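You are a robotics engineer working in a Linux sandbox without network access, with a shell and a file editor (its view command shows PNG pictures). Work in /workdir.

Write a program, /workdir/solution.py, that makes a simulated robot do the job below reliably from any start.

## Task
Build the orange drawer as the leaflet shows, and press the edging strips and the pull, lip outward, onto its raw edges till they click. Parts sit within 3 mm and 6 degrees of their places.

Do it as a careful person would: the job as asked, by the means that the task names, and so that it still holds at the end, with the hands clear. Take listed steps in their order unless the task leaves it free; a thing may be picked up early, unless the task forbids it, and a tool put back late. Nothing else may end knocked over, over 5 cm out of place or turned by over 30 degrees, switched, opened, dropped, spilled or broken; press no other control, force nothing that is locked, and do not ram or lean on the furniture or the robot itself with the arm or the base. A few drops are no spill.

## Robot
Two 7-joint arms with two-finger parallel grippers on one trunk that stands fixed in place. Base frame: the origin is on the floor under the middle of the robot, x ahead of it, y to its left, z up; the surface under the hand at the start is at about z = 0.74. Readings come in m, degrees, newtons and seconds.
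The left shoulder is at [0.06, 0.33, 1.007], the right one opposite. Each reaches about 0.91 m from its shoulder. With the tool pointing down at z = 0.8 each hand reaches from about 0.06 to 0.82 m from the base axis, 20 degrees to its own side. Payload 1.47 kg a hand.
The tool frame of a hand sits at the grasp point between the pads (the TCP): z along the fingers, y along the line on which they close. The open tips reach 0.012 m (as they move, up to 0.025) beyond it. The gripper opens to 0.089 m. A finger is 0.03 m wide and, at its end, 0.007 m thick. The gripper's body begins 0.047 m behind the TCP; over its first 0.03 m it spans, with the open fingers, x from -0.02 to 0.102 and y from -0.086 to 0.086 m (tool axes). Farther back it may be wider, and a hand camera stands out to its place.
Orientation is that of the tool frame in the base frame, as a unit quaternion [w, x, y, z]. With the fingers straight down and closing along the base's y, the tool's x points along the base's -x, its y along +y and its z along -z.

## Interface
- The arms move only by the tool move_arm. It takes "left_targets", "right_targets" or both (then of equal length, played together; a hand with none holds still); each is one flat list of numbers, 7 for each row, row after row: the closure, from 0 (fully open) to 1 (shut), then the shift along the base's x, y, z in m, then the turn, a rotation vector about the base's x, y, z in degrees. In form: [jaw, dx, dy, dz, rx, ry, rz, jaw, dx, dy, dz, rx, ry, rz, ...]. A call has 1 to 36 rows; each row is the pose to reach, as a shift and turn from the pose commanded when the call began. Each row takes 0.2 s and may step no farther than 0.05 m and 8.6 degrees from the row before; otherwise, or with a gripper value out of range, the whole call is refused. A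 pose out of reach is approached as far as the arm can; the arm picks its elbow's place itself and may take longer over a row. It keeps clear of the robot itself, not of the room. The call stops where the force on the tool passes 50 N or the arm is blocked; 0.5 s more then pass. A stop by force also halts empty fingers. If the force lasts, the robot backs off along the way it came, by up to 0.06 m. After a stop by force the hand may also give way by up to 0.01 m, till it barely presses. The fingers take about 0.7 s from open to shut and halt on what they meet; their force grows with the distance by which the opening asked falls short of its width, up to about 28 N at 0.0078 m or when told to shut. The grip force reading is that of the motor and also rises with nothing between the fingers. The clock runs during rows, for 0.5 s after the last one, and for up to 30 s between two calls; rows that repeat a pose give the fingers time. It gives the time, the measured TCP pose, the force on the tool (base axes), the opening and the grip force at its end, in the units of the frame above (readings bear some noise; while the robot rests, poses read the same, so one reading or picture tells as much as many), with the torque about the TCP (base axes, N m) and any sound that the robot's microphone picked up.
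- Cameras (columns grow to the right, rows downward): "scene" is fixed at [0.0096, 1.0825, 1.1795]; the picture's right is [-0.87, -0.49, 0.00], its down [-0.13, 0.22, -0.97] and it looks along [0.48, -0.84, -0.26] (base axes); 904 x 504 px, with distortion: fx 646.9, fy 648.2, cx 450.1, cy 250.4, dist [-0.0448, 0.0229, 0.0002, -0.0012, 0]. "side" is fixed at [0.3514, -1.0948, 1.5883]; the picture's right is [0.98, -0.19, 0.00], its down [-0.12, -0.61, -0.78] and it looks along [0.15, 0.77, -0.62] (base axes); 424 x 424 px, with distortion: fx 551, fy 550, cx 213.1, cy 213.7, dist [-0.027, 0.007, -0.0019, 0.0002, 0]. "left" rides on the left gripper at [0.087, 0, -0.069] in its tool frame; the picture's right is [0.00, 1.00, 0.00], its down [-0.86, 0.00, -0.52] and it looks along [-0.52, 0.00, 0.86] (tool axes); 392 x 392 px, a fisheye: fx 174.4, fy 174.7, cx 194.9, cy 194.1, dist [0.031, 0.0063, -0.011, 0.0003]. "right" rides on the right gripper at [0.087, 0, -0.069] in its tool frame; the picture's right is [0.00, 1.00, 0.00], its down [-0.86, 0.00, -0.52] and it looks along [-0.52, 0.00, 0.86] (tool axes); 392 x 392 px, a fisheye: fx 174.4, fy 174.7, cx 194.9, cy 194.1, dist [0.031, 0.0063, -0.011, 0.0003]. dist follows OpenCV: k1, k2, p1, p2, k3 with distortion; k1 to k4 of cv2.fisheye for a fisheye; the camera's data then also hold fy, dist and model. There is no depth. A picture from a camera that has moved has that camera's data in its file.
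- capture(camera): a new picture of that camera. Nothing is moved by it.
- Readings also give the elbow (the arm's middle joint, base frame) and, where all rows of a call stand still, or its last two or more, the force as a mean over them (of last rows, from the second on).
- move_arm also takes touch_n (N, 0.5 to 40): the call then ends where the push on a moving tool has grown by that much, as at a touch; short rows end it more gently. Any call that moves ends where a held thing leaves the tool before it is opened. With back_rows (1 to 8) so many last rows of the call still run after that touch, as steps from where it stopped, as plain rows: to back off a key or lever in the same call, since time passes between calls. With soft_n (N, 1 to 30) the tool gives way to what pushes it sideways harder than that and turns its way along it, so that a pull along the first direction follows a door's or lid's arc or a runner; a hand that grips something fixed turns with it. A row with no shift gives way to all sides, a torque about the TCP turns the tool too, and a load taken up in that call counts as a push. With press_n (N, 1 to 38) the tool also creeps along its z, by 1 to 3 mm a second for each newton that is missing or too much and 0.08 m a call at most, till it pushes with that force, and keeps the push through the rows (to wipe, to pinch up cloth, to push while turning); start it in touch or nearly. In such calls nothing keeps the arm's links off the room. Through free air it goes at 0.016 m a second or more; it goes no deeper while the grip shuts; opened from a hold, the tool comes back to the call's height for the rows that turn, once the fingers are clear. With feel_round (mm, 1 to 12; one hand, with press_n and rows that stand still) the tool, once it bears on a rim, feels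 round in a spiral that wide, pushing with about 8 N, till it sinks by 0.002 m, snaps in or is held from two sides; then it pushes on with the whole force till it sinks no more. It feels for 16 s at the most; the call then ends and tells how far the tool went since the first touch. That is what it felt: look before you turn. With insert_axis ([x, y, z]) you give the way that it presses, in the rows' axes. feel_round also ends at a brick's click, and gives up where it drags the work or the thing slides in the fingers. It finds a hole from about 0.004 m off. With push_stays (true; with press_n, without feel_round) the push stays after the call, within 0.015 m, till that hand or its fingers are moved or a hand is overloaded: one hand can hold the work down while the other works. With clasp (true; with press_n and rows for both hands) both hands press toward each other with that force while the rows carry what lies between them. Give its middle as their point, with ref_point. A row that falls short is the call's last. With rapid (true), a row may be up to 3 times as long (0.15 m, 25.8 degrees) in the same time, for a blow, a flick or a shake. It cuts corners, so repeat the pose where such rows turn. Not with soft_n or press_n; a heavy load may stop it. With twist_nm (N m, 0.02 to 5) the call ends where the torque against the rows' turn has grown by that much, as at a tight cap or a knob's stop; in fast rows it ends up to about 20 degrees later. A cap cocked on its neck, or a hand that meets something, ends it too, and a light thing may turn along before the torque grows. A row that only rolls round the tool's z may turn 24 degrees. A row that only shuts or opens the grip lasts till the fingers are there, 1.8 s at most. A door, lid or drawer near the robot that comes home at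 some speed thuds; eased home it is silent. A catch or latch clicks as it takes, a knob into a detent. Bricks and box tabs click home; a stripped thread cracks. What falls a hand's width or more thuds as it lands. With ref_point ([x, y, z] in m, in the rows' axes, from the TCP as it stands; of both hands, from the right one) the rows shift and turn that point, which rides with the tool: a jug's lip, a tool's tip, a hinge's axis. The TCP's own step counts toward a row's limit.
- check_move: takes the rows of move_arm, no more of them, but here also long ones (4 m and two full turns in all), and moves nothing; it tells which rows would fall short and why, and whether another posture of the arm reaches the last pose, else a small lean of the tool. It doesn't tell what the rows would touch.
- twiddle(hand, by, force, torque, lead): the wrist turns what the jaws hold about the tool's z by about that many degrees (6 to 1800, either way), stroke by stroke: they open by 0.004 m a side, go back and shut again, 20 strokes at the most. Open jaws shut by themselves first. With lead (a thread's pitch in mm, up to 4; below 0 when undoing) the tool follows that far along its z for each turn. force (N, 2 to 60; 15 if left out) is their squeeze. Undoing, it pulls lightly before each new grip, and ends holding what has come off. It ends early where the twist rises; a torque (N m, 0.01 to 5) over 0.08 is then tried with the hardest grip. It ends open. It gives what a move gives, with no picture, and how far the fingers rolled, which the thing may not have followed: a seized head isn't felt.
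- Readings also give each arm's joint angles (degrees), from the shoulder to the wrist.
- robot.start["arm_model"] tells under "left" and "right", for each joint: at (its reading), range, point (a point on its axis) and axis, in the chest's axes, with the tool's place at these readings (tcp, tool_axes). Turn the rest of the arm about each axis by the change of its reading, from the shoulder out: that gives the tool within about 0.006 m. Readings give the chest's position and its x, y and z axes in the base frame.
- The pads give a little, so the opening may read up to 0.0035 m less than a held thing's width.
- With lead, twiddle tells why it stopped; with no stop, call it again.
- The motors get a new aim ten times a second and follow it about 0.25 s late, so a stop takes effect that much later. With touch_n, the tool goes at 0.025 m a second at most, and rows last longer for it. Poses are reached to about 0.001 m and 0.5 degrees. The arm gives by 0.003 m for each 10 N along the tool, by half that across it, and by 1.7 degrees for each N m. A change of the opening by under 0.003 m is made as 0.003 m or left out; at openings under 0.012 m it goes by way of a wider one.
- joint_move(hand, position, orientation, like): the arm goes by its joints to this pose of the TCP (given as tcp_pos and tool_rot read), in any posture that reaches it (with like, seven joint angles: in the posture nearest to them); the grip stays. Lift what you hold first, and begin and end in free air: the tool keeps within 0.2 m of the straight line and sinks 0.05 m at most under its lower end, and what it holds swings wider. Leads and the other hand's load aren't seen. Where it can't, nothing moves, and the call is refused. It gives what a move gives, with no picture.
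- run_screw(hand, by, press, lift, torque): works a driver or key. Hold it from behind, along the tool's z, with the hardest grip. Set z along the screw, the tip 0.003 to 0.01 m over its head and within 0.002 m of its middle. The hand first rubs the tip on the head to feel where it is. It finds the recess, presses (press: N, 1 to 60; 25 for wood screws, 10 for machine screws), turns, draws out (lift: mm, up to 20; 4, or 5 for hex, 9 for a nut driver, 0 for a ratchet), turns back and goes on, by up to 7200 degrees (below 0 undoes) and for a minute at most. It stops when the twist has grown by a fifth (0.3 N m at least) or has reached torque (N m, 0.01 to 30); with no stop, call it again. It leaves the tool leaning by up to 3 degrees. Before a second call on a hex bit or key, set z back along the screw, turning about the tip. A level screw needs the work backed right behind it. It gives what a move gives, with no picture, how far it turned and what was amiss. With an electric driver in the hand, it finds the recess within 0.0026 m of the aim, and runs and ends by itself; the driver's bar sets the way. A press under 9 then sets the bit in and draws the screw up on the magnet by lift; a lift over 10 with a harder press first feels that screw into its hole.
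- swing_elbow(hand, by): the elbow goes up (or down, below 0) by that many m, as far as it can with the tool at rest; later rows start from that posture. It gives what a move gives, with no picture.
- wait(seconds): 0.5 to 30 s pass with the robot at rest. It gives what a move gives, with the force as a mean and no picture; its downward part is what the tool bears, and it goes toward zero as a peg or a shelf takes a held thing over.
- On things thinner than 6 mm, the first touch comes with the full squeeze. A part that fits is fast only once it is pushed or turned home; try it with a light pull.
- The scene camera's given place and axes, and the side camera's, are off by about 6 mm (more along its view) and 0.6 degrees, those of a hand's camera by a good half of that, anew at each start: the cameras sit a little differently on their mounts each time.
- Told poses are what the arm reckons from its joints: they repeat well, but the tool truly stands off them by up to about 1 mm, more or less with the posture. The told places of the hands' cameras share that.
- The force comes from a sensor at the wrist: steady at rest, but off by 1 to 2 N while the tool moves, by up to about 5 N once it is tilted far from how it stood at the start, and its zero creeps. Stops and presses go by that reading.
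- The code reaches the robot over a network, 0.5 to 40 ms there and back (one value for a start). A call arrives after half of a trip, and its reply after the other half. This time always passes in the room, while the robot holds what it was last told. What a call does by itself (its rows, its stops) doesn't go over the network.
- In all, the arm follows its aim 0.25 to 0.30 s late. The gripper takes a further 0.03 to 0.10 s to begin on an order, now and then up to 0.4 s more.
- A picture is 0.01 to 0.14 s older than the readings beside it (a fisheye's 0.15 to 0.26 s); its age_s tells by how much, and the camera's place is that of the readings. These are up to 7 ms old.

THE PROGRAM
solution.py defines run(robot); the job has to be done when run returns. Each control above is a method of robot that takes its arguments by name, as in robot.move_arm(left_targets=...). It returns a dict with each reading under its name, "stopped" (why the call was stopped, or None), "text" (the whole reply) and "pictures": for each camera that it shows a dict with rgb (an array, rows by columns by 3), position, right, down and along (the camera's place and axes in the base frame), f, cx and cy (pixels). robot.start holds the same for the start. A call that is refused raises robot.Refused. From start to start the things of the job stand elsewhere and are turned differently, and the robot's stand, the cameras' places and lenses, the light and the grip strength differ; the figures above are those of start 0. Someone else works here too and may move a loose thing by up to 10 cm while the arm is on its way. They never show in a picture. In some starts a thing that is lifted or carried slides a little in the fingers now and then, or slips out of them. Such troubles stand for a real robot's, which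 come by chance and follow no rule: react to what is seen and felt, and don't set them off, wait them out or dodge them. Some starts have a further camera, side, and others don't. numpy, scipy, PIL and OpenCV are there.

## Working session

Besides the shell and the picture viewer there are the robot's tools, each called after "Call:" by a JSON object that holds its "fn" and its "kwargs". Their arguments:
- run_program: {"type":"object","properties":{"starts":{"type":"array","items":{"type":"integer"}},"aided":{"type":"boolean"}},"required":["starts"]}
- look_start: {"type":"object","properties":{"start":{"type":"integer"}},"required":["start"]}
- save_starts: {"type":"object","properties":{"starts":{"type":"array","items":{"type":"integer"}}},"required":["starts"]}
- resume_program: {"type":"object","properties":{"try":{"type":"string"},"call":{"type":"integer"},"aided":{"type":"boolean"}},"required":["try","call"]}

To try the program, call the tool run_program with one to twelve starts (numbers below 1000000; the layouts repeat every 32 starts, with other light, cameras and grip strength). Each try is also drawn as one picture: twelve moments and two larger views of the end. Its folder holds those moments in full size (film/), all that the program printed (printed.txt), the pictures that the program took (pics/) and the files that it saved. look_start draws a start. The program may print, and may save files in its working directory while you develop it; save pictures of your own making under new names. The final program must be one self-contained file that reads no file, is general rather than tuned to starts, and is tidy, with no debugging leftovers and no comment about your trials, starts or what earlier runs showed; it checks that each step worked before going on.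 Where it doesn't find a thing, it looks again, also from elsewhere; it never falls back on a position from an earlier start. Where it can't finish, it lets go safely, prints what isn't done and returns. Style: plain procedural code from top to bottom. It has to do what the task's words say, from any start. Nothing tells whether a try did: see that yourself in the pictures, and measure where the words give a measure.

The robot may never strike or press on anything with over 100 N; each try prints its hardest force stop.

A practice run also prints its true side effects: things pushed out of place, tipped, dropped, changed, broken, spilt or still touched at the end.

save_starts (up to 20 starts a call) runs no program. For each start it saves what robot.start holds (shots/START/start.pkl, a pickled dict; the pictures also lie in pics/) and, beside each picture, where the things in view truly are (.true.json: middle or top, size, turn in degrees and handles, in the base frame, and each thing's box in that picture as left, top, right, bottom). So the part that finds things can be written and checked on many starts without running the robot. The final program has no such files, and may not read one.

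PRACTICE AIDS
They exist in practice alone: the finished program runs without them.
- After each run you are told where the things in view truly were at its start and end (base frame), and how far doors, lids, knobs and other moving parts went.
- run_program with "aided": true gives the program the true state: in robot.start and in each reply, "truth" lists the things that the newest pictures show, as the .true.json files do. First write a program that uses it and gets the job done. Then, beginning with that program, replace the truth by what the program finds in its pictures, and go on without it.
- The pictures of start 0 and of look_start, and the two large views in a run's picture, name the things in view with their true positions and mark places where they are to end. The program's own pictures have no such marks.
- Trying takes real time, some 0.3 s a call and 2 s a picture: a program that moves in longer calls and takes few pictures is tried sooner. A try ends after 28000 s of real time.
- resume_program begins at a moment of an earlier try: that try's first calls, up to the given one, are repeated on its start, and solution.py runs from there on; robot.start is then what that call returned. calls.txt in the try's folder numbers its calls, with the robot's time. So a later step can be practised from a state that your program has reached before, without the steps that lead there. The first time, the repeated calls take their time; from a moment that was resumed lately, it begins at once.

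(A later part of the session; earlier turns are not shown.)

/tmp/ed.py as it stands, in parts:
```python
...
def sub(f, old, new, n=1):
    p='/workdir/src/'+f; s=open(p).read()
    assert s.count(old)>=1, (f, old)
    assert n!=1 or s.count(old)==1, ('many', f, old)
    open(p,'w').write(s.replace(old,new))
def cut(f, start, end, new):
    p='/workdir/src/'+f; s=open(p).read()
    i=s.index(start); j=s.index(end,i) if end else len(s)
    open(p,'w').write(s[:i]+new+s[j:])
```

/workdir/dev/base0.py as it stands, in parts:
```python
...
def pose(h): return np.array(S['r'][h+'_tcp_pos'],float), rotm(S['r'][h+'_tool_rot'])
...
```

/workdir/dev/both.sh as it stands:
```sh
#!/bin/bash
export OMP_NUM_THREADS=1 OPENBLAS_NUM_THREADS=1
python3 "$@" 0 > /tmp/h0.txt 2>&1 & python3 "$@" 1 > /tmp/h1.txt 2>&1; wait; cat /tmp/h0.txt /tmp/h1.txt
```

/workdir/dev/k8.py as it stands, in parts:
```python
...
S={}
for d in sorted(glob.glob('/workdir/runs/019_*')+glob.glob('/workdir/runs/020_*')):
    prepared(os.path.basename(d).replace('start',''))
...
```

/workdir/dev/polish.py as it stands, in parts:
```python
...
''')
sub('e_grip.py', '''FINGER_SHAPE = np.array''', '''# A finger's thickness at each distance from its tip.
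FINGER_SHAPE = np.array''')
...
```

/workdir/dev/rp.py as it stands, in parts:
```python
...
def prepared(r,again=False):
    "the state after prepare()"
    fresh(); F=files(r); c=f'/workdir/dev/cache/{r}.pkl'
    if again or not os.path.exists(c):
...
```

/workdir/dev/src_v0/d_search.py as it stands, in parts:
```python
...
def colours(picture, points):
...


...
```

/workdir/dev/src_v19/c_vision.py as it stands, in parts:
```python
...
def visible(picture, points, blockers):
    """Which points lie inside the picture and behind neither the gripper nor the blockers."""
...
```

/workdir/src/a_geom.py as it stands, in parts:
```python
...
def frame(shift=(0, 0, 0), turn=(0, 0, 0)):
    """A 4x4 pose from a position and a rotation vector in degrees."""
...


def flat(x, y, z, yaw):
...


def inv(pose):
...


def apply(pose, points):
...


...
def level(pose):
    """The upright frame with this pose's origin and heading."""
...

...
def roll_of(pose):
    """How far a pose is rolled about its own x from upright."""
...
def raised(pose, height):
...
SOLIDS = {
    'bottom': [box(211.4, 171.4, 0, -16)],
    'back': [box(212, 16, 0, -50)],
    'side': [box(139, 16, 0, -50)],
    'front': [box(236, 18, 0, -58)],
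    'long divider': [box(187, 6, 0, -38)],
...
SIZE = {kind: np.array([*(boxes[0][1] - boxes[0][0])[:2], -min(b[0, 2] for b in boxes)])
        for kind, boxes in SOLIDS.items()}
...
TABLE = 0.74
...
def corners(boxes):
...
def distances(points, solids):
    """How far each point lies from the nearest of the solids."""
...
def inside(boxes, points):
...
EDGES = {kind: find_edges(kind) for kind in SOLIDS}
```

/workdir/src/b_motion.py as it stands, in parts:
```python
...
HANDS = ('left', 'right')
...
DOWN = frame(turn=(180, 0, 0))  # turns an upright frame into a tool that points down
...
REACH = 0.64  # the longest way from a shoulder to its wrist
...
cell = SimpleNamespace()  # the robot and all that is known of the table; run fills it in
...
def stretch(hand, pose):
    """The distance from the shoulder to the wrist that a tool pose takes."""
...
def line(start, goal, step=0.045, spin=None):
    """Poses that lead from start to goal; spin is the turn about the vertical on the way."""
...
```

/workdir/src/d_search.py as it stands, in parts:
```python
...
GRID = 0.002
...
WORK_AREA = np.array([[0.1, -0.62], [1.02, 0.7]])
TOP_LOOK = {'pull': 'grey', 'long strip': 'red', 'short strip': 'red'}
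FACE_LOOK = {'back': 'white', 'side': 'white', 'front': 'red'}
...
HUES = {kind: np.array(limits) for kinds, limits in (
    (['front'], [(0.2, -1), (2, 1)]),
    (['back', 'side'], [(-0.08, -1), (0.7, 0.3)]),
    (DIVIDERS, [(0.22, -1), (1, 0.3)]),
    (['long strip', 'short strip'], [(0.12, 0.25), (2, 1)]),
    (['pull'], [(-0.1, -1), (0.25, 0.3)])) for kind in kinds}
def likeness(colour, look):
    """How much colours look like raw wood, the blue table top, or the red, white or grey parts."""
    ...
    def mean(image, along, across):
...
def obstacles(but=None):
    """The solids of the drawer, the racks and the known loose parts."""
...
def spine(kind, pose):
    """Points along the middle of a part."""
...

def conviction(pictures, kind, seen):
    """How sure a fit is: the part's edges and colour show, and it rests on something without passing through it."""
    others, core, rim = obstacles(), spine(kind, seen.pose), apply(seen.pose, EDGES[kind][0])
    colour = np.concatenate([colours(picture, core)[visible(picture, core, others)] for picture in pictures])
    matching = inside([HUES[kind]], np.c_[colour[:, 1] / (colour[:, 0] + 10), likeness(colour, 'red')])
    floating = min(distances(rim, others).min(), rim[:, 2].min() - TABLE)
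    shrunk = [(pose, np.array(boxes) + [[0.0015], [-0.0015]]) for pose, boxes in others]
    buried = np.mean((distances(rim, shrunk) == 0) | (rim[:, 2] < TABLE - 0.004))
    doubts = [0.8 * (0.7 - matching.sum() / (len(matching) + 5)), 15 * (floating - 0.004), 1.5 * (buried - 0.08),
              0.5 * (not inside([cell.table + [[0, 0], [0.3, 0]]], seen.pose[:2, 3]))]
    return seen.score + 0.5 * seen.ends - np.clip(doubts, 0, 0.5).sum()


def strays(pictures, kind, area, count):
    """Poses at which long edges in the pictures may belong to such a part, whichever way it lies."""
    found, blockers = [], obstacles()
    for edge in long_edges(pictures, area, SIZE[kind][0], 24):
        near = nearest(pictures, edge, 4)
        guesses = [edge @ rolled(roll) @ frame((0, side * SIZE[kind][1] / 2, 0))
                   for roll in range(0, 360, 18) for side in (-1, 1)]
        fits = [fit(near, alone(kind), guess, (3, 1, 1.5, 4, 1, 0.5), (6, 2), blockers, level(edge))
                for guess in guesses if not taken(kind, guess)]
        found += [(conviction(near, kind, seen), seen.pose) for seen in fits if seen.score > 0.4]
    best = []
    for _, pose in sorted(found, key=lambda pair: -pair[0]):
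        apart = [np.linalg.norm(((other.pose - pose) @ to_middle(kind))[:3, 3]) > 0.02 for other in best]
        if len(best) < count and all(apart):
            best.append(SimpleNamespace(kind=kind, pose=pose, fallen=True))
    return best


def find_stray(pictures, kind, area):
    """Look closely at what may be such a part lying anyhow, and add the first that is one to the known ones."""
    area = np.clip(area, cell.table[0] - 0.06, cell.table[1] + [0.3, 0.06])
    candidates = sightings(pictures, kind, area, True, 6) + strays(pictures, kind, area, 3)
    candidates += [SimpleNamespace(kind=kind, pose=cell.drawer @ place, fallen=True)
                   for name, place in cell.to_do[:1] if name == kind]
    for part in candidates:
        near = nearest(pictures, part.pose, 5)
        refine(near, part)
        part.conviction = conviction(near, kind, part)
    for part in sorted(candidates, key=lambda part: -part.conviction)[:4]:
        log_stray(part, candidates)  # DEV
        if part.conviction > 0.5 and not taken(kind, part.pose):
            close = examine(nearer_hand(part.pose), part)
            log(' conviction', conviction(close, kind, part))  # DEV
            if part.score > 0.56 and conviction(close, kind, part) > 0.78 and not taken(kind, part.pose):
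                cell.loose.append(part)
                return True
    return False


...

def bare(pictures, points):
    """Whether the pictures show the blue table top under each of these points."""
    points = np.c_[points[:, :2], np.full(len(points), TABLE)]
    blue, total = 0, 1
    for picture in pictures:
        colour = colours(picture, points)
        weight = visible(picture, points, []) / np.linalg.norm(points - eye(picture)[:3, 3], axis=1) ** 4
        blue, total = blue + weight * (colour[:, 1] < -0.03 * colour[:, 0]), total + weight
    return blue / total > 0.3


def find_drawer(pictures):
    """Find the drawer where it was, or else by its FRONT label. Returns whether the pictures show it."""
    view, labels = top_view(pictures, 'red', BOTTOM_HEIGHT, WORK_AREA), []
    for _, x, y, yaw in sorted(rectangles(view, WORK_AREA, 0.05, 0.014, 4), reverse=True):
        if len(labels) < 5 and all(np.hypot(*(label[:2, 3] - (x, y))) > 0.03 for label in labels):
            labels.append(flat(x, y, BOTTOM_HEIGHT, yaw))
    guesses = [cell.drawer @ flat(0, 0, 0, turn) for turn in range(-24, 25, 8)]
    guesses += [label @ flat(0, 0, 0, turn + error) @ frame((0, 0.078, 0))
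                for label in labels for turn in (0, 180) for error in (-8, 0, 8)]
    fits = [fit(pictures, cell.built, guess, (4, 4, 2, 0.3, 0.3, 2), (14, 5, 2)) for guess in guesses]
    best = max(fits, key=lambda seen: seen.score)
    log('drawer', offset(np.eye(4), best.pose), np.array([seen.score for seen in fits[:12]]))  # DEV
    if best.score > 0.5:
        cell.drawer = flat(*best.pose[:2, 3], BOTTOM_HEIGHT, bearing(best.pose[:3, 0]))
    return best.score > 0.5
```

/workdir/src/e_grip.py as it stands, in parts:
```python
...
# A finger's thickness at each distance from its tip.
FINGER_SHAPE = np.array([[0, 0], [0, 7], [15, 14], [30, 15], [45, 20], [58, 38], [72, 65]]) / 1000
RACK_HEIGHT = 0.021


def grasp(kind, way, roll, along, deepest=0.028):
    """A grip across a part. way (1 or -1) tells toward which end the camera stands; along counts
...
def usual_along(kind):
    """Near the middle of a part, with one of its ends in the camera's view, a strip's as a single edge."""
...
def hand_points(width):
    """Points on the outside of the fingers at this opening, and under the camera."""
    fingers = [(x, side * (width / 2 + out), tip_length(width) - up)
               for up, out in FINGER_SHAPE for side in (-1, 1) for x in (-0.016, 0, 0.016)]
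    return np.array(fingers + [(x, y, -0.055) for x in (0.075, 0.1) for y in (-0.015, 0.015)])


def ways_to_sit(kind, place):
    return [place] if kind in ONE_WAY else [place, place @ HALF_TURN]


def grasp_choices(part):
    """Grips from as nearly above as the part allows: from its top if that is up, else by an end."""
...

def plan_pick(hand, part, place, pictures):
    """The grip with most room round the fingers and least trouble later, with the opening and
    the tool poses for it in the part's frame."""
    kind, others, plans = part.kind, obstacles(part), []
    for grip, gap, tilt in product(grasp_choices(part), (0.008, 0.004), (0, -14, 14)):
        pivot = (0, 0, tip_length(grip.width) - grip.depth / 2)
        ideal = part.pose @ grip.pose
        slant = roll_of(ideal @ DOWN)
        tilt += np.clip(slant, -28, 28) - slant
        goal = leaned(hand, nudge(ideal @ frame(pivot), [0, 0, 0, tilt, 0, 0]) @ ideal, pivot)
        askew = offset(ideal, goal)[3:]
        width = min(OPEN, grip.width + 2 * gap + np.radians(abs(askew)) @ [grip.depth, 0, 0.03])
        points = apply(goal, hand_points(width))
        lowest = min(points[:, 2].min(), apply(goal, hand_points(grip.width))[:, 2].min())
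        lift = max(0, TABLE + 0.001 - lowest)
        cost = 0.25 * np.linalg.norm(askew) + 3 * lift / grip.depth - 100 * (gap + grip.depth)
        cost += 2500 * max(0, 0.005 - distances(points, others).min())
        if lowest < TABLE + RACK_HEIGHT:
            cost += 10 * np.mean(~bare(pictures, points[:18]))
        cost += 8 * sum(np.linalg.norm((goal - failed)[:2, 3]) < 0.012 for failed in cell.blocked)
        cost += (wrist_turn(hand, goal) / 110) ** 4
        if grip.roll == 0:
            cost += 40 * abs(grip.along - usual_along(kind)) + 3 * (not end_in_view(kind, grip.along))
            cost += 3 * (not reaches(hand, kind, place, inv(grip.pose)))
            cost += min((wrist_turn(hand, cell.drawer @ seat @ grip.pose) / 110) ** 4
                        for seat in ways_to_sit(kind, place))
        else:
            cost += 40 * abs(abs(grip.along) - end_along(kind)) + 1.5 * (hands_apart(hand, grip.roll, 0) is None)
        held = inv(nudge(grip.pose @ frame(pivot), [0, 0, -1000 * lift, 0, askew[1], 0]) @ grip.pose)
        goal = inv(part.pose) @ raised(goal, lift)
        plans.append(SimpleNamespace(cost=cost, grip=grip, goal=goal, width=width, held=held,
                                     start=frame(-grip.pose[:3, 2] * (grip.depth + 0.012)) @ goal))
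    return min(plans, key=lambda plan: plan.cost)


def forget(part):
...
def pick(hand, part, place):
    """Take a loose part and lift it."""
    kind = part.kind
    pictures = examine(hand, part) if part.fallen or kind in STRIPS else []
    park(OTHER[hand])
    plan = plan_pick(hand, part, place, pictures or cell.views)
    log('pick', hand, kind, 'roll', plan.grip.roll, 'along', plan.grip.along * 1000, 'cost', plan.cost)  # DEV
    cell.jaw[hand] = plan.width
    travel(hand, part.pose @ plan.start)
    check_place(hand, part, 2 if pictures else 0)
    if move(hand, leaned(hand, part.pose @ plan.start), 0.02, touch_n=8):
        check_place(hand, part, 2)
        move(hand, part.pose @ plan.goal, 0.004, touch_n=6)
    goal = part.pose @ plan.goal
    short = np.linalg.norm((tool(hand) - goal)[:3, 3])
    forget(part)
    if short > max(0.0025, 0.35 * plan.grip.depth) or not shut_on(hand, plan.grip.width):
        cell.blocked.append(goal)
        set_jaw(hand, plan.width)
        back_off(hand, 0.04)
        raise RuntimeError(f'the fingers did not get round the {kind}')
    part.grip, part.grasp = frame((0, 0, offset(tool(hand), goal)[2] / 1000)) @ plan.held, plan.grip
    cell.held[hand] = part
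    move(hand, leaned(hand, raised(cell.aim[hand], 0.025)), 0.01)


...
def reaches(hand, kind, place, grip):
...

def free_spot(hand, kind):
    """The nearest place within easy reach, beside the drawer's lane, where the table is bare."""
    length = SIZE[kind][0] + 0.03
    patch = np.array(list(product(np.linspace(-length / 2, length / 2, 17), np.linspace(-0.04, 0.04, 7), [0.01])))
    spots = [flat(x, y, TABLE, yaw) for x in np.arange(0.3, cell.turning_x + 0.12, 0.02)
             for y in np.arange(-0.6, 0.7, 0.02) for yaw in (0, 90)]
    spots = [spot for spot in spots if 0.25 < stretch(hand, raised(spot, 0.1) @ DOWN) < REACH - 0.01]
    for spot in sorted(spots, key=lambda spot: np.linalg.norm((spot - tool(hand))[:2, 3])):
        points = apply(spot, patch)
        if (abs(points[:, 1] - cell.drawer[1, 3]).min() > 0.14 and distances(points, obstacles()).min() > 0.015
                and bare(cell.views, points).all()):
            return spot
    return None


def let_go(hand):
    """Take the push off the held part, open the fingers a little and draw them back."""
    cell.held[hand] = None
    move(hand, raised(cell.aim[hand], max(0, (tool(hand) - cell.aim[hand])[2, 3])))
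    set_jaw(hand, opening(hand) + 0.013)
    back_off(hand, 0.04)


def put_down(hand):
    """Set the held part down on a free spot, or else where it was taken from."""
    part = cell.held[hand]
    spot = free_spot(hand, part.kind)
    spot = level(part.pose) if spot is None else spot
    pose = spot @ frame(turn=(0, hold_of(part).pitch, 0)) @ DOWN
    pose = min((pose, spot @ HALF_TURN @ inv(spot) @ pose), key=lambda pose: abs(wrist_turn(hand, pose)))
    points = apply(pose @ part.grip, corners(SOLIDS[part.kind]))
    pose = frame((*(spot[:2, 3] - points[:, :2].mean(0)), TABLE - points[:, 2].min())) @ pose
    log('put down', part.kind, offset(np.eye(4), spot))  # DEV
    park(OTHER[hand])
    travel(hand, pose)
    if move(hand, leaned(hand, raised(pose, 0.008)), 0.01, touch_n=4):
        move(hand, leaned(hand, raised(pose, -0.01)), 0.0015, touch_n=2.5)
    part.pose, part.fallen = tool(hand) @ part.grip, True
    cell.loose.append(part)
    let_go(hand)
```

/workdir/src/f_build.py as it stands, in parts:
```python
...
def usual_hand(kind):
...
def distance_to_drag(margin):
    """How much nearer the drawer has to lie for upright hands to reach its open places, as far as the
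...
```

```bash
cd /workdir/dev && python3 - <<'EOF'
from ed import sub, cut
# search
cut('d_search.py', 'def conviction(', 'def strays(', '''def buried(kind, pose, solids):
    """The share of a part that would lie in the solids or in the table."""
    length, width, height = SIZE[kind]
    across = [(0, z) for z in np.linspace(-height, 0, 7)] + [(y, -0.004) for y in (-width / 2, width / 2)]
    points = apply(pose, [(x * length, y, z) for x in np.linspace(-0.5, 0.5, 15) for y, z in across])
    cores = [(place, np.array(boxes) + [[0.001], [-0.001]]) for place, boxes in solids]
    return np.mean((distances(points, cores) == 0) | (points[:, 2] < TABLE - 0.004))


def conviction(pictures, kind, seen):
    """How sure a fit is: the part's edges and colour show, and it rests on something without passing through it."""
    others, core, rim = obstacles(), spine(kind, seen.pose), apply(seen.pose, EDGES[kind][0])
    colour = np.concatenate([colours(picture, core)[visible(picture, core, others)] for picture in pictures])
    matching = inside([HUES[kind]], np.c_[colour[:, 1] / (colour[:, 0] + 10), likeness(colour, 'red')])
    floating = min(distances(rim, others).min(), rim[:, 2].min() - TABLE)
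    doubts = [0.8 * (0.7 - matching.sum() / (len(matching) + 5)), 15 * (floating - 0.004),
              2 * (buried(kind, seen.pose, others) - 0.05), 20 * (cell.table[0, 0] - seen.pose[0, 3])]
    return seen.score + 0.5 * seen.ends - np.clip(doubts, 0, [0.5, 0.5, 0.25, 0.5]).sum()


''')
sub('d_search.py', 'area, True, 6) + strays', 'area, True, 4) + strays')
cut('d_search.py', 'def bare(', 'def find_drawer(', '')
# grip
sub('e_grip.py', 'RACK_HEIGHT = 0.021\n', '')
sub('e_grip.py', "FINGER_SHAPE = np.array([[0, 0], [0, 7], [15, 14], [30, 15], [45, 20], [58, 38], [72, 65]]) / 1000",
    "FINGER_SHAPE = np.array([[0, 0], [0, 7], [7, 10], [15, 14], [30, 15], [45, 20], [52, 29], [58, 38], [72, 65]]) / 1000")
sub('e_grip.py', "for side in (-1, 1) for x in (-0.016, 0, 0.016)]", "for side in (-1, 1) for x in np.linspace(-0.016, 0.016, 5)]")
sub('e_grip.py', '''def ways_to_sit(''', '''def room_for_hand(start, goal, width, solids):
    """How near a hand at this opening comes to the solids on its way between two poses."""
    return distances([apply(pose, hand_points(width)) for pose in line(goal, start, 0.008) + [goal]], solids).min()


def ways_to_sit(''')
sub('e_grip.py', 'def plan_pick(hand, part, place, pictures):', 'def plan_pick(hand, part, place):')
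sub('e_grip.py', '''        points = apply(goal, hand_points(width))
        lowest = min(points[:, 2].min(), apply(goal, hand_points(grip.width))[:, 2].min())
        lift = max(0, TABLE + 0.001 - lowest)
''', '''        lowest = apply(goal, np.r_[hand_points(width), hand_points(grip.width)])[:, 2].min()
        lift = max(0, floor + 0.001 - lowest)
        goal = raised(goal, lift)
        start = frame(-ideal[:3, 2] * (grip.depth + 0.012)) @ goal
        room = room_for_hand(start, goal, width, others)
''')
sub('e_grip.py', '''        cost += 2500 * max(0, 0.005 - distances(points, others).min())
        if lowest < TABLE + RACK_HEIGHT:
            cost += 10 * np.mean(~bare(pictures, points[:18]))
''', '''        cost += np.interp(room, [0, 0.001, 0.005], [25, 8, 0])
''')
sub('e_grip.py', '''    kind, others, plans = part.kind, obstacles(part), []
    for grip, gap, tilt in product(grasp_choices(part), (0.008, 0.004), (0, -14, 14)):
''', '''    kind, plans = part.kind, []
    others = [solid for solid in obstacles(part) if distances(spine(kind, part.pose), [solid]).min() < 0.12]
    floors = {TABLE, max(TABLE, apply(part.pose, corners(SOLIDS[kind]))[:, 2].min() + 0.001)}
    for grip, gap, tilt, floor in product(grasp_choices(part), (0.008, 0.004), (0, -14, 14), floors):
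''')
sub('e_grip.py', '''        goal = inv(part.pose) @ raised(goal, lift)
        plans.append(SimpleNamespace(cost=cost, grip=grip, goal=goal, width=width, held=held,
                                     start=frame(-grip.pose[:3, 2] * (grip.depth + 0.012)) @ goal))
''', '''        plans.append(SimpleNamespace(cost=cost, room=room, grip=grip, width=width, held=held,
                                     start=inv(part.pose) @ start, goal=inv(part.pose) @ goal))
''')
sub('e_grip.py', "plan_pick(hand, part, place, pictures or cell.views)", "plan_pick(hand, part, place)")
sub('e_grip.py', "'cost', plan.cost)", "'cost', plan.cost, 'room', plan.room * 1000)")
cut('e_grip.py', 'def free_spot(', 'def let_go(', '''def free_spot(hand, kind):
    """A bare place on the table, near the hand, within easy reach and beside the drawer's lane."""
    length, others = SIZE[kind][0] + 0.03, obstacles()
    patch = np.array(list(product(np.linspace(-length / 2, length / 2, 17), np.linspace(-0.05, 0.05, 9), [0.01])))
    spots = [flat(x, y, TABLE, yaw) for x in np.arange(0.3, cell.turning_x + 0.12, 0.02)
             for y in np.arange(*cell.table[:, 1], 0.02) for yaw in (0, 90)]

    def cost(spot):
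        points = apply(spot, patch)
        columns, rows = np.int32((points[:, :2] - WORK_AREA[0]) / GRID).T
        crowded = (distances(points, others) < 0.012) | (abs(points[:, 1] - cell.drawer[1, 3]) < 0.13)
        awkward = not 0.25 < stretch(hand, raised(spot, 0.1) @ DOWN) < REACH - 0.01
        return (np.linalg.norm((spot - tool(hand))[:2, 3]) + 2 * np.mean(~cell.bare[rows, columns])
                + 20 * crowded.mean() + 3 * awkward)

    return min((spot for spot in spots if inside([cell.table], apply(spot, patch)[:, :2]).all()), key=cost)


''')
sub('e_grip.py', '''on a free spot, or else where it was taken from."""''', '''on a free spot."""''')
sub('e_grip.py', '''    spot = level(part.pose) if spot is None else spot
''', '')
EOF
cat > k9.py <<'EOF'
"plans for all parts in order"
exec(open('rp.py').read())
for d in sorted(glob.glob('/workdir/runs/019_*')+glob.glob('/workdir/runs/020_*'))[int(sys.argv[-1])::2]:
    r=os.path.basename(d).replace('start',''); prepared(r); out=[]; t=time.time()
    for hand,kind in (('left','pull'),('right','long strip')):
        tool=lambda h: flat(cell.drawer[0,3]-.12,cell.drawer[1,3],.8,0)
        s=free_spot(hand,kind); out.append('%.0f'%(distances(spine(kind,raised(s,.015)),obstacles()).min()*1000))
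    sh=distance_to_drag(0) and distance_to_drag(.015); old=cell.drawer; cell.drawer=frame((-sh,0,0))@old
    out.append('drag %.0f unreach %d'%(sh*1000,sum(not any(reaches(h,k,p,inv(grasp(k,1,0,usual_along(k)).pose)) for h in HANDS) for k,p in cell.to_do))); cell.drawer=old
    while cell.to_do:
        kind,place=cell.to_do[0]; ps=[p for p in cell.loose if p.kind==kind]
        if ps:
            p=min(ps,key=lambda p:np.linalg.norm((p.pose-cell.drawer)[:2,3])); pl=plan_pick(usual_hand(kind),p,place); forget(p)
            if pl.room<.003 or pl.grip.roll and abs(roll_of(p.pose))<20: out.append('[%s room %.1f roll %.0f al %.0f c%.0f]'%(kind,pl.room*1000,pl.grip.roll,pl.grip.along*1000,pl.cost))
        cell.built.append(cell.to_do.pop(0))
    print(r[4:],'%.0fs'%(time.time()-t),*out,flush=True)
EOF
./both.sh k9.py
```

```text
100 12s 66 71 drag 0 unreach 0
102 14s 42 36 drag 75 unreach 0
104 12s 68 52 drag 0 unreach 0
106 14s 69 72 drag 175 unreach 0
108 14s 80 66 drag 0 unreach 0
110 12s 70 76 drag 0 unreach 0
112 11s 72 68 drag 0 unreach 0
114 10s 65 71 drag 0 unreach 0
116 9s 74 77 drag 55 unreach 0
118 11s 45 67 drag 125 unreach 0
120 13s 67 69 drag 55 unreach 0
122 12s 68 56 drag 205 unreach 0
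101 14s 48 67 drag 125 unreach 0
103 12s 64 60 drag 0 unreach 0
105 13s 38 53 drag 100 unreach 0
107 13s 66 73 drag 100 unreach 0
109 12s 70 68 drag 0 unreach 0
111 12s 64 55 drag 20 unreach 0
113 10s 69 68 drag 90 unreach 0
115 11s 64 45 drag 85 unreach 0
117 10s 79 69 drag 25 unreach 0
119 11s 67 70 drag 0 unreach 0
121 12s 94 70 drag 0 unreach 0
123 12s 69 66 drag 65 unreach 0
```

```bash
cd /workdir && wc -l src/*.py && cat mk.sh fin.sh && cat src/a_geom.py src/b_motion.py
```

```text
  206 src/a_geom.py
  219 src/b_motion.py
  204 src/c_vision.py
  352 src/d_search.py
  293 src/e_grip.py
  310 src/f_build.py
   53 src/z_dev.py
 1637 total
#!/bin/bash
# dev build
cd /workdir; for f in src/[a-y]_*.py "$@" src/z_dev.py; do cat $f; echo; echo; done > solution.py; python3 -c "exec(open('solution.py').read())"; python3 -m pyflakes solution.py 2>/dev/null | grep -v -e 'redefinition' | head
#!/bin/bash
# final build
cd /workdir; python3 - <<'PY'
import glob
parts = ['\n'.join(l for l in open(f).read().split('\n') if not l.endswith('# DEV')).strip('\n') for f in sorted(glob.glob('src/[a-y]_*.py'))]
open('solution.py', 'w').write('\n\n\n'.join(parts) + '\n')
PY
python3 -c "exec(open('solution.py').read())"; python3 -m pyflakes solution.py 2>/dev/null; python3 dev/names.py
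"""Builds the orange drawer in the leaflet's order and presses on its edging strips and its pull.

The hands' cameras find the parts by colour and measure them by laying the edges of box models on
those in the pictures. Each part is picked up, measured in the fingers together with the drawer,
felt into its place and pressed home. A step that goes wrong is begun again from a new look.
Lengths are in m and angles in degrees unless said otherwise; poses are 4x4 matrices.
"""
from itertools import product
from types import SimpleNamespace

import cv2
import numpy as np
from scipy.ndimage import maximum_filter
from scipy.spatial.transform import Rotation

# ---------------------------------------------------------------- frames

def frame(shift=(0, 0, 0), turn=(0, 0, 0)):
    """A 4x4 pose from a position and a rotation vector in degrees."""
    pose = np.eye(4)
    pose[:3, :3] = Rotation.from_rotvec(np.array(turn, float), degrees=True).as_matrix()
    pose[:3, 3] = shift
    return pose


def flat(x, y, z, yaw):
    return frame((x, y, z), (0, 0, yaw))


def inv(pose):
    return np.linalg.inv(pose)


def apply(pose, points):
    return np.asarray(points) @ pose[:3, :3].T + pose[:3, 3]


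def turn_of(pose):
    return Rotation.from_matrix(pose[:3, :3]).as_rotvec(degrees=True)


def unit(vectors):
    return vectors / (np.linalg.norm(vectors, axis=-1, keepdims=True) + 1e-12)


def wrap(degrees):
    return (degrees + 180) % 360 - 180


def bearing(vector):
    return np.degrees(np.arctan2(vector[1], vector[0]))


def level(pose):
    """The upright frame with this pose's origin and heading."""
    return flat(*pose[:3, 3], bearing(pose[:3, 0]))


def rolled(degrees):
    return frame(turn=(degrees, 0, 0))


def roll_of(pose):
    """How far a pose is rolled about its own x from upright."""
    return bearing([pose[2, 2], pose[2, 1]])


def raised(pose, height):
    return frame((0, 0, height)) @ pose


def nudge(axes, change):
    """The motion that a change (mm and degrees) along and about these axes makes."""
    return axes @ frame(np.array(change[:3]) / 1000, change[3:]) @ inv(axes)


def offset(pose, other):
    """Where the other pose lies in this one's axes (mm and degrees)."""
    between = inv(pose) @ other
    return np.r_[between[:3, 3] * 1000, turn_of(between)]


# ---------------------------------------------------------------- the kit
# A part's frame lies in the middle of its top: x along it, y across, z up.

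def box(length, width, top, foot, x=0.0, y=0.0):
    """Two corners of a box, from measures in mm."""
    return np.array([[x - length / 2, y - width / 2, foot], [x + length / 2, y + width / 2, top]]) / 1000


SOLIDS = {
    'bottom': [box(211.4, 171.4, 0, -16)],
    'back': [box(212, 16, 0, -50)],
    'side': [box(139, 16, 0, -50)],
    'front': [box(236, 18, 0, -58)],
    'long divider': [box(187, 6, 0, -38)],
    'short divider': [box(138.6, 6, 0, -38)],
    'long strip': [box(210.6, 15.4, 0, -8), box(203.4, 3, -8, -15)],
    'short strip': [box(137.2, 15.4, 0, -8), box(130.4, 3, -8, -15)],
    'pull': [box(234.4, 16.2, 0, -8), box(227.6, 3, -8, -15), box(99.4, 13.4, 0, -2, y=-15.5),
             box(99.4, 2, -2, -9, y=-21.2)],
    'wall rack': [box(260, 104, -14, -20), box(260, 14, 0, -14, y=-45), box(260, 14, 0, -14, y=45)],
    'divider rack': [box(317, 104, -14, -20), box(317, 14, 0, -14, y=-45), box(317, 14, 0, -14, y=45)],
}
GROOVE = box(300, 3.6, 0, -8)
CUTS = {
    'bottom': [box(50, 14.4, 0, -0.2, y=-78)],
    'back': [GROOVE],
    'side': [GROOVE] + [box(6.7, 4, 0, -50, x, -6) for x in (-23.3, 23.3)],
    'front': [GROOVE],
    'long divider': [box(6.7, 6, 0, -19.5, x) for x in (-46, 0, 46)],
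    'short divider': [box(6.7, 6, -18.5, -38, x) for x in (-23.3, 23.3)],
    'wall rack': [box(gap, 104, 0, -14, x) for x, gap in ((-107.5, 4), (-58.5, 17), (-3.5, 17), (51.5, 17), (106.5, 19))],
    'divider rack': [box(6, 104, 0, -14, 39 * slot - 136.5) for slot in range(8)],
}
DOWELS = np.array([[-50, 78, 0], [50, 78, 0], [-75, -79, 0], [75, -79, 0],
                   [-98, -50, 0], [-98, 50, 0], [98, -50, 0], [98, 50, 0]]) / 1000
DOWEL_RINGS = np.array([[3.85, 0.4], [3.85, 9.8], [2.8, 11]]) / 1000  # a dowel's radius at each height
DOWEL_BOXES = [box(5, 5, 10, 0, x, y) for x, y, _ in DOWELS * 1000]
SIZE = {kind: np.array([*(boxes[0][1] - boxes[0][0])[:2], -min(b[0, 2] for b in boxes)])
        for kind, boxes in SOLIDS.items()}
WALLS = ('back', 'side', 'front')
DIVIDERS = ('long divider', 'short divider')
STRIPS = ('long strip', 'short strip', 'pull')
RACKS = ('divider rack', 'wall rack')
ONE_WAY = ('side', 'pull')  # the slots have to face inward, the lip outward
TABLE = 0.74
BOTTOM_HEIGHT = TABLE + SIZE['bottom'][2]
HALF_TURN = flat(0, 0, 0, 180)

# The leaflet's steps: each part's place in the frame of the bottom, whose FRONT label lies at -y.
STEPS = [
    ('back', [flat(0, 0.078, 0.05, 0)]),
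    ('side', [flat(-0.098, 0, 0.05, 90), flat(0.098, 0, 0.05, -90)]),
    ('front', [flat(0, -0.079, 0.058, 0)]),
    ('long divider', [flat(0, y, 0.038, 0) for y in (0.0233, -0.0233)]),
    ('short divider', [flat(x, 0, 0.038, 90) for x in (0, -0.046, 0.046)]),
    ('long strip', [flat(0, 0.078, 0.059, 0)]),
    ('short strip', [flat(x, 0, 0.059, 90) for x in (-0.098, 0.098)]),
    ('pull', [flat(0, -0.079, 0.067, 0)]),
]

# The way down to each kind of seat: heights above it, and shifts toward the back that pass the other walls.
WAY_IN = {kind: np.array(way) / 1000 for kinds, way in (
    (['back'], [(25, 0), (18, 0), (14, 0), (0, 0)]),
    (['side', 'front'], [(57, -2.5), (18, -2.5), (14, 0), (0, 0)]),
    (['long divider'], [(66, 0), (60, 0), (54, 0), (40, 0), (6, 0)]),
    (['short divider'], [(68, 1.5), (64, 1.5), (54, 1.5), (54, -1.2), (45, -1.2), (42, 0), (22, 0), (6, 0)]),
    (STRIPS, [(26, 0), (19, 0), (13, 0), (3, 0)])) for kind in kinds}


def alone(kind):
    """A model of one part. A model is a list of parts with their places in it."""
    return [(kind, np.eye(4))]


def solids_of(model, pose):
    return [(pose @ place, SOLIDS[kind] + DOWEL_BOXES * (kind == 'bottom')) for kind, place in model]


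def corners(boxes):
    return np.array([corner for solid in boxes for corner in product(*solid.T)])


def distances(points, solids):
    """How far each point lies from the nearest of the solids."""
    nearest = np.ones(np.shape(points)[:-1])
    for pose, boxes in solids:
        local = apply(inv(pose), points)
        for low, high in boxes:
            nearest = np.minimum(nearest, np.linalg.norm(local - np.clip(local, low, high), axis=-1))
    return nearest


def inside(boxes, points):
    found = np.zeros(points.shape[:-1], bool)
    for low, high in boxes:
        found |= np.all((points > low) & (points < high), axis=-1)
    return found


def find_edges(kind):
    """The edges of a part in short pieces: their middles and half lengths."""
    solids, cuts = SOLIDS[kind], CUTS.get(kind, [])
    levels = [np.unique(np.round(np.array(solids + cuts)[:, :, a], 6)) for a in range(3)]
    middles, halves = [], []
    for a in range(3):
        along, first, second = np.roll(np.eye(3), -a, axis=0)
        around = 5e-5 * np.array([first + second, first - second, second - first, -first - second])
        between = (levels[a][1:] + levels[a][:-1]) / 2
        for b in levels[(a + 1) % 3]:
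            for c in levels[(a + 2) % 3]:
                base = b * first + c * second
                probes = base + between[:, None, None] * along + around
                filled = (inside(solids, probes) & ~inside(cuts, probes)).sum(1)
                sharp = (filled == 1) | (filled == 3) & (kind in STRIPS)
                steps = np.diff(np.r_[0, sharp, 0])
                for start, end in zip(levels[a][steps > 0] + 0.001, levels[a][steps < 0] - 0.001):
                    count = int(np.ceil((end - start - 0.0005) / 0.012))
                    for i in range(count):
                        middles.append(base + (start + (i + 0.5) * (end - start) / count) * along)
                        halves.append((end - start) / count / 2 * along)
    return np.array(middles), np.array(halves)


EDGES = {kind: find_edges(kind) for kind in SOLIDS}
# ---------------------------------------------------------------- the arms

HANDS = ('left', 'right')
OTHER = {'left': 'right', 'right': 'left'}
SIDE = {'left': 1, 'right': -1}
SHOULDER = {hand: np.array([0.06, 0.33 * SIDE[hand], 1.007]) for hand in HANDS}
CAMERA = np.array([0.087, 0, -0.069])
LENS = frame(CAMERA, (0, -31.1, 0)) @ flat(0, 0, 0, 90)  # the camera's frame in the tool's
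DOWN = frame(turn=(180, 0, 0))  # turns an upright frame into a tool that points down
OPEN = 0.089
TIP = 0.0253  # the most that the finger tips stand beyond the TCP
REACH = 0.64  # the longest way from a shoulder to its wrist
GIVE = 0.00075  # how far an arm gives for each newton that it presses down with
CLEAR_HEIGHT = TABLE + 0.1

cell = SimpleNamespace()  # the robot and all that is known of the table; run fills it in


def tool(hand):
    w, x, y, z = cell.reading[hand + '_tool_rot']
    return frame(cell.reading[hand + '_tcp_pos'], Rotation.from_quat([x, y, z, w]).as_rotvec(degrees=True))


def opening(hand):
    return cell.reading[hand + '_grip_width']


def force(hand):
    return np.array(cell.reading[hand + '_force'])


def tip_length(width):
    """How far the finger tips stand beyond the TCP at this opening."""
    return np.interp(width, [0, 0.015, 0.032, 0.048, 0.062, 0.076, OPEN],
                     [0.0243, TIP, TIP, 0.0237, 0.0211, 0.0175, 0.0127])


def heading(pose):
    """Which way the camera's side of a hand faces, whatever the hand's lean."""
    return bearing([pose[0, 0] - pose[1, 1], pose[1, 0] + pose[0, 1]])


def stretch(hand, pose):
    """The distance from the shoulder to the wrist that a tool pose takes."""
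    x, y, z = apply(inv(pose), SHOULDER[hand])
    return np.hypot(np.hypot(x, y) - 0.076, z + 0.247)


def wrist_turn(hand, pose):
    """How far from its middle the last joint stands, roughly, at a tool pose."""
    return wrap(heading(pose) - bearing(pose[:3, 3] - SHOULDER[hand]))


def leaned(hand, pose, pivot=(0, 0, 0)):
    """The pose, leaned toward the shoulder just as far as the arm needs to reach it."""
    point = apply(pose, pivot)
    axes = flat(*point, bearing(point - SHOULDER[hand]))
    for lean in range(46):
        result = nudge(axes, [0, 0, 0, 0, -lean, 0]) @ pose
        if stretch(hand, result) <= REACH:
            break
    return result


def line(start, goal, step=0.045, spin=None):
    """Poses that lead from start to goal; spin is the turn about the vertical on the way."""
    if spin is None:
        spin = wrap(heading(goal) - heading(start))
    shift = goal[:3, 3] - start[:3, 3]
    lean = turn_of(flat(0, 0, 0, -spin) @ goal @ inv(start))
    count = int(max(np.linalg.norm(shift) / step, (abs(spin) + np.linalg.norm(lean)) / 8.2)) + 1
    poses = []
    for share in np.arange(1, count + 1) / count:
        pose = flat(0, 0, 0, spin * share) @ frame(turn=lean * share) @ start
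        pose[:3, 3] = start[:3, 3] + shift * share
        poses.append(pose)
    return poses


def as_rows(hand, start, poses):
    closure = float(np.clip(1 - cell.jaw[hand] / OPEN, 0, 1))
    return [float(value) for pose in poses
            for value in (closure, *(pose[:3, 3] - start[:3, 3]), *turn_of(pose @ inv(start)))]


def listen(reply):
    cell.clicked |= any(sound in reply['text'].partition('heard:')[2] for sound in ('snap', 'click'))
    return reply


def note_aim(hand, aim, options, settled):
    """Keep track of the commanded pose, from which the next call's rows count."""
    if cell.reading['stopped'] or 'press_n' in options:
        way = unit(np.array(options.get('insert_axis', (aim - cell.aim[hand])[:3, 3])))
        aim = frame(way * (way @ (tool(hand) - aim)[:3, 3])) @ aim
    error = offset(aim, tool(hand))
    if np.linalg.norm(force(hand)) < 7 and (abs(error[:3]).max() > 2.5 or abs(error[3:]).max() > 1.5):
        aim = tool(hand)
    elif abs(error[:3]).max() > 15 or abs(error[3:]).max() > 6:
        aim = tool(hand)
    elif 'feel_round' in options:
        aim = frame((tool(hand) - aim)[:3, 3]) @ aim
    elif settled:
        aim = nudge(aim, error / 4) @ aim
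    cell.aim[hand] = aim


def check_load(hand):
    part = cell.held[hand]
    if part and (opening(hand) < 0.002 or 'left the tool' in (cell.reading['stopped'] or '')):
        cell.held[hand], cell.last_seen[part.kind] = None, tool(hand) @ part.grip
        raise RuntimeError(f'the {part.kind} slipped out of the fingers')


def follow(hand, poses, **options):
    """Run a hand through the poses. Returns whether it got through them."""
    while poses:
        start = cell.aim[hand]
        count = min(len(poses), 36)
        count = next((i for i in range(1, count) if np.linalg.norm(turn_of(poses[i] @ inv(start))) > 170), count)
        rows = {hand + '_targets': as_rows(hand, start, poses[:count])}
        cell.reading = listen(cell.robot.move_arm(**rows, **options))
        log_call(hand, options)  # DEV
        note_aim(hand, poses[count - 1], options, settled=not options and count > 4)
        check_load(hand)
        if cell.reading['stopped'] or 'out of reach' in cell.reading['text']:
            return False
        poses = poses[count:] and line(cell.aim[hand], poses[count]) + poses[count + 1:]
    return True


def move(hand, goal, step=0.045, **options):
    return follow(hand, line(cell.aim[hand], goal, step) + [goal] * (not options), **options)


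def set_jaw(hand, width):
    cell.jaw[hand] = width
    follow(hand, [cell.aim[hand]] * 3)


def turn_between(hand, start, goal):
    """The turn about the vertical that keeps the last joint inside its range."""
    joint = cell.reading[hand + '_joint angles'][6] * SIDE[hand]
    now = joint + wrap(wrist_turn(hand, start) - joint)
    swing = wrap(bearing(goal[:3, 3] - SHOULDER[hand]) - bearing(start[:3, 3] - SHOULDER[hand]))
    return wrist_turn(hand, goal) - now + swing


def aloft(hand, pose):
    """The pose, raised till the fingers and their load pass over everything on the table."""
    points = np.array(list(product((-0.015, 0.015), (-0.03, 0.03), [TIP])))
    if cell.held[hand]:
        points = np.r_[points, apply(cell.held[hand].grip, corners(SOLIDS[cell.held[hand].kind]))]
    return leaned(hand, raised(pose, max(0, CLEAR_HEIGHT - apply(pose, points)[:, 2].min())))


def route(hand, goal):
    """Poses that lead up, across and down to the goal, making wide turns well short of the leaflet."""
    start = cell.aim[hand]
    first, last = aloft(hand, start), aloft(hand, goal)
    spin = turn_between(hand, first, last)
    before, after = first.copy(), last.copy()
    if abs(spin) > 25 or np.linalg.norm(first[:2, 3] - last[:2, 3]) > 0.1:
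        for pose in (before, after):
            pose[0, 3] = min(pose[0, 3], cell.turning_x + 0.5 * max(0, pose[2, 3] - 0.88))
    poses = []
    for a, b, turn in ((start, first, None), (first, before, None), (before, after, spin), (after, last, None)):
        if not np.allclose(a, b) or turn:
            poses += line(a, b, spin=turn)
    return poses + [last]


def arrived(hand, goal):
    error = abs(offset(goal, tool(hand)))
    return error[:3].max() < 3 and error[3:].max() < 1.5


def unwind(hand, goal):
    """High over the table, bring the arm into its plain posture, with the elbow up and facing the goal."""
    way = bearing(goal[:3, 3] - SHOULDER[hand])
    near, far = (flat(*SHOULDER[hand][:2], 1.08, way) @ flat(out, 0, 0, heading(goal) - way) @ DOWN
                 for out in (0.47, 0.57))
    follow(hand, route(hand, near))
    try:
        cell.reading = cell.robot.swing_elbow(hand=hand, by=0.2)
        cell.reading = cell.robot.joint_move(
            hand=hand, position=far[:3, 3].tolist(), like=[-way * SIDE[hand], 12, 0, 85, 0, 83,
                                                           wrist_turn(hand, far) * SIDE[hand]],
            orientation=np.roll(Rotation.from_matrix(far[:3, :3]).as_quat(), 1).tolist())
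    except cell.robot.Refused as refusal:
        print('The arm keeps its posture:', refusal)
    log('UNWIND', hand, cell.reading[hand + '_joint angles'], offset(far, tool(hand)))  # DEV
    cell.aim[hand] = tool(hand)


def travel(hand, goal):
    """Take a hand over everything on the table to a place above the goal. Returns whether it got there."""
    for attempt in range(3):
        follow(hand, route(hand, goal))
        if cell.reading['stopped'] and 'left the tool' not in cell.reading['stopped']:
            raise RuntimeError(f'the {hand} arm was stopped on its way')
        cramped = attempt == 0 and abs(cell.reading[hand + '_joint angles'][0]) > 155
        if arrived(hand, aloft(hand, goal)) and not cramped:
            return True
        log('SHORT', hand, cell.reading[hand + '_joint angles'], offset(aloft(hand, goal), tool(hand)))  # DEV
        if cramped or attempt < 2 and 'out of reach' in cell.reading['text']:
            unwind(hand, goal)
    return False


def back_off(hand, distance):
    move(hand, leaned(hand, cell.aim[hand] @ frame((0, 0, -distance))), 0.015)


def park(hand):
    """Take a hand out of the other's way, to its own side of the table."""
    goal = flat(0.33, 0.5 * SIDE[hand], 1.0, 20 * SIDE[hand]) @ DOWN
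    if np.linalg.norm(tool(hand)[:3, 3] - goal[:3, 3]) > 0.01:
        travel(hand, goal)
```

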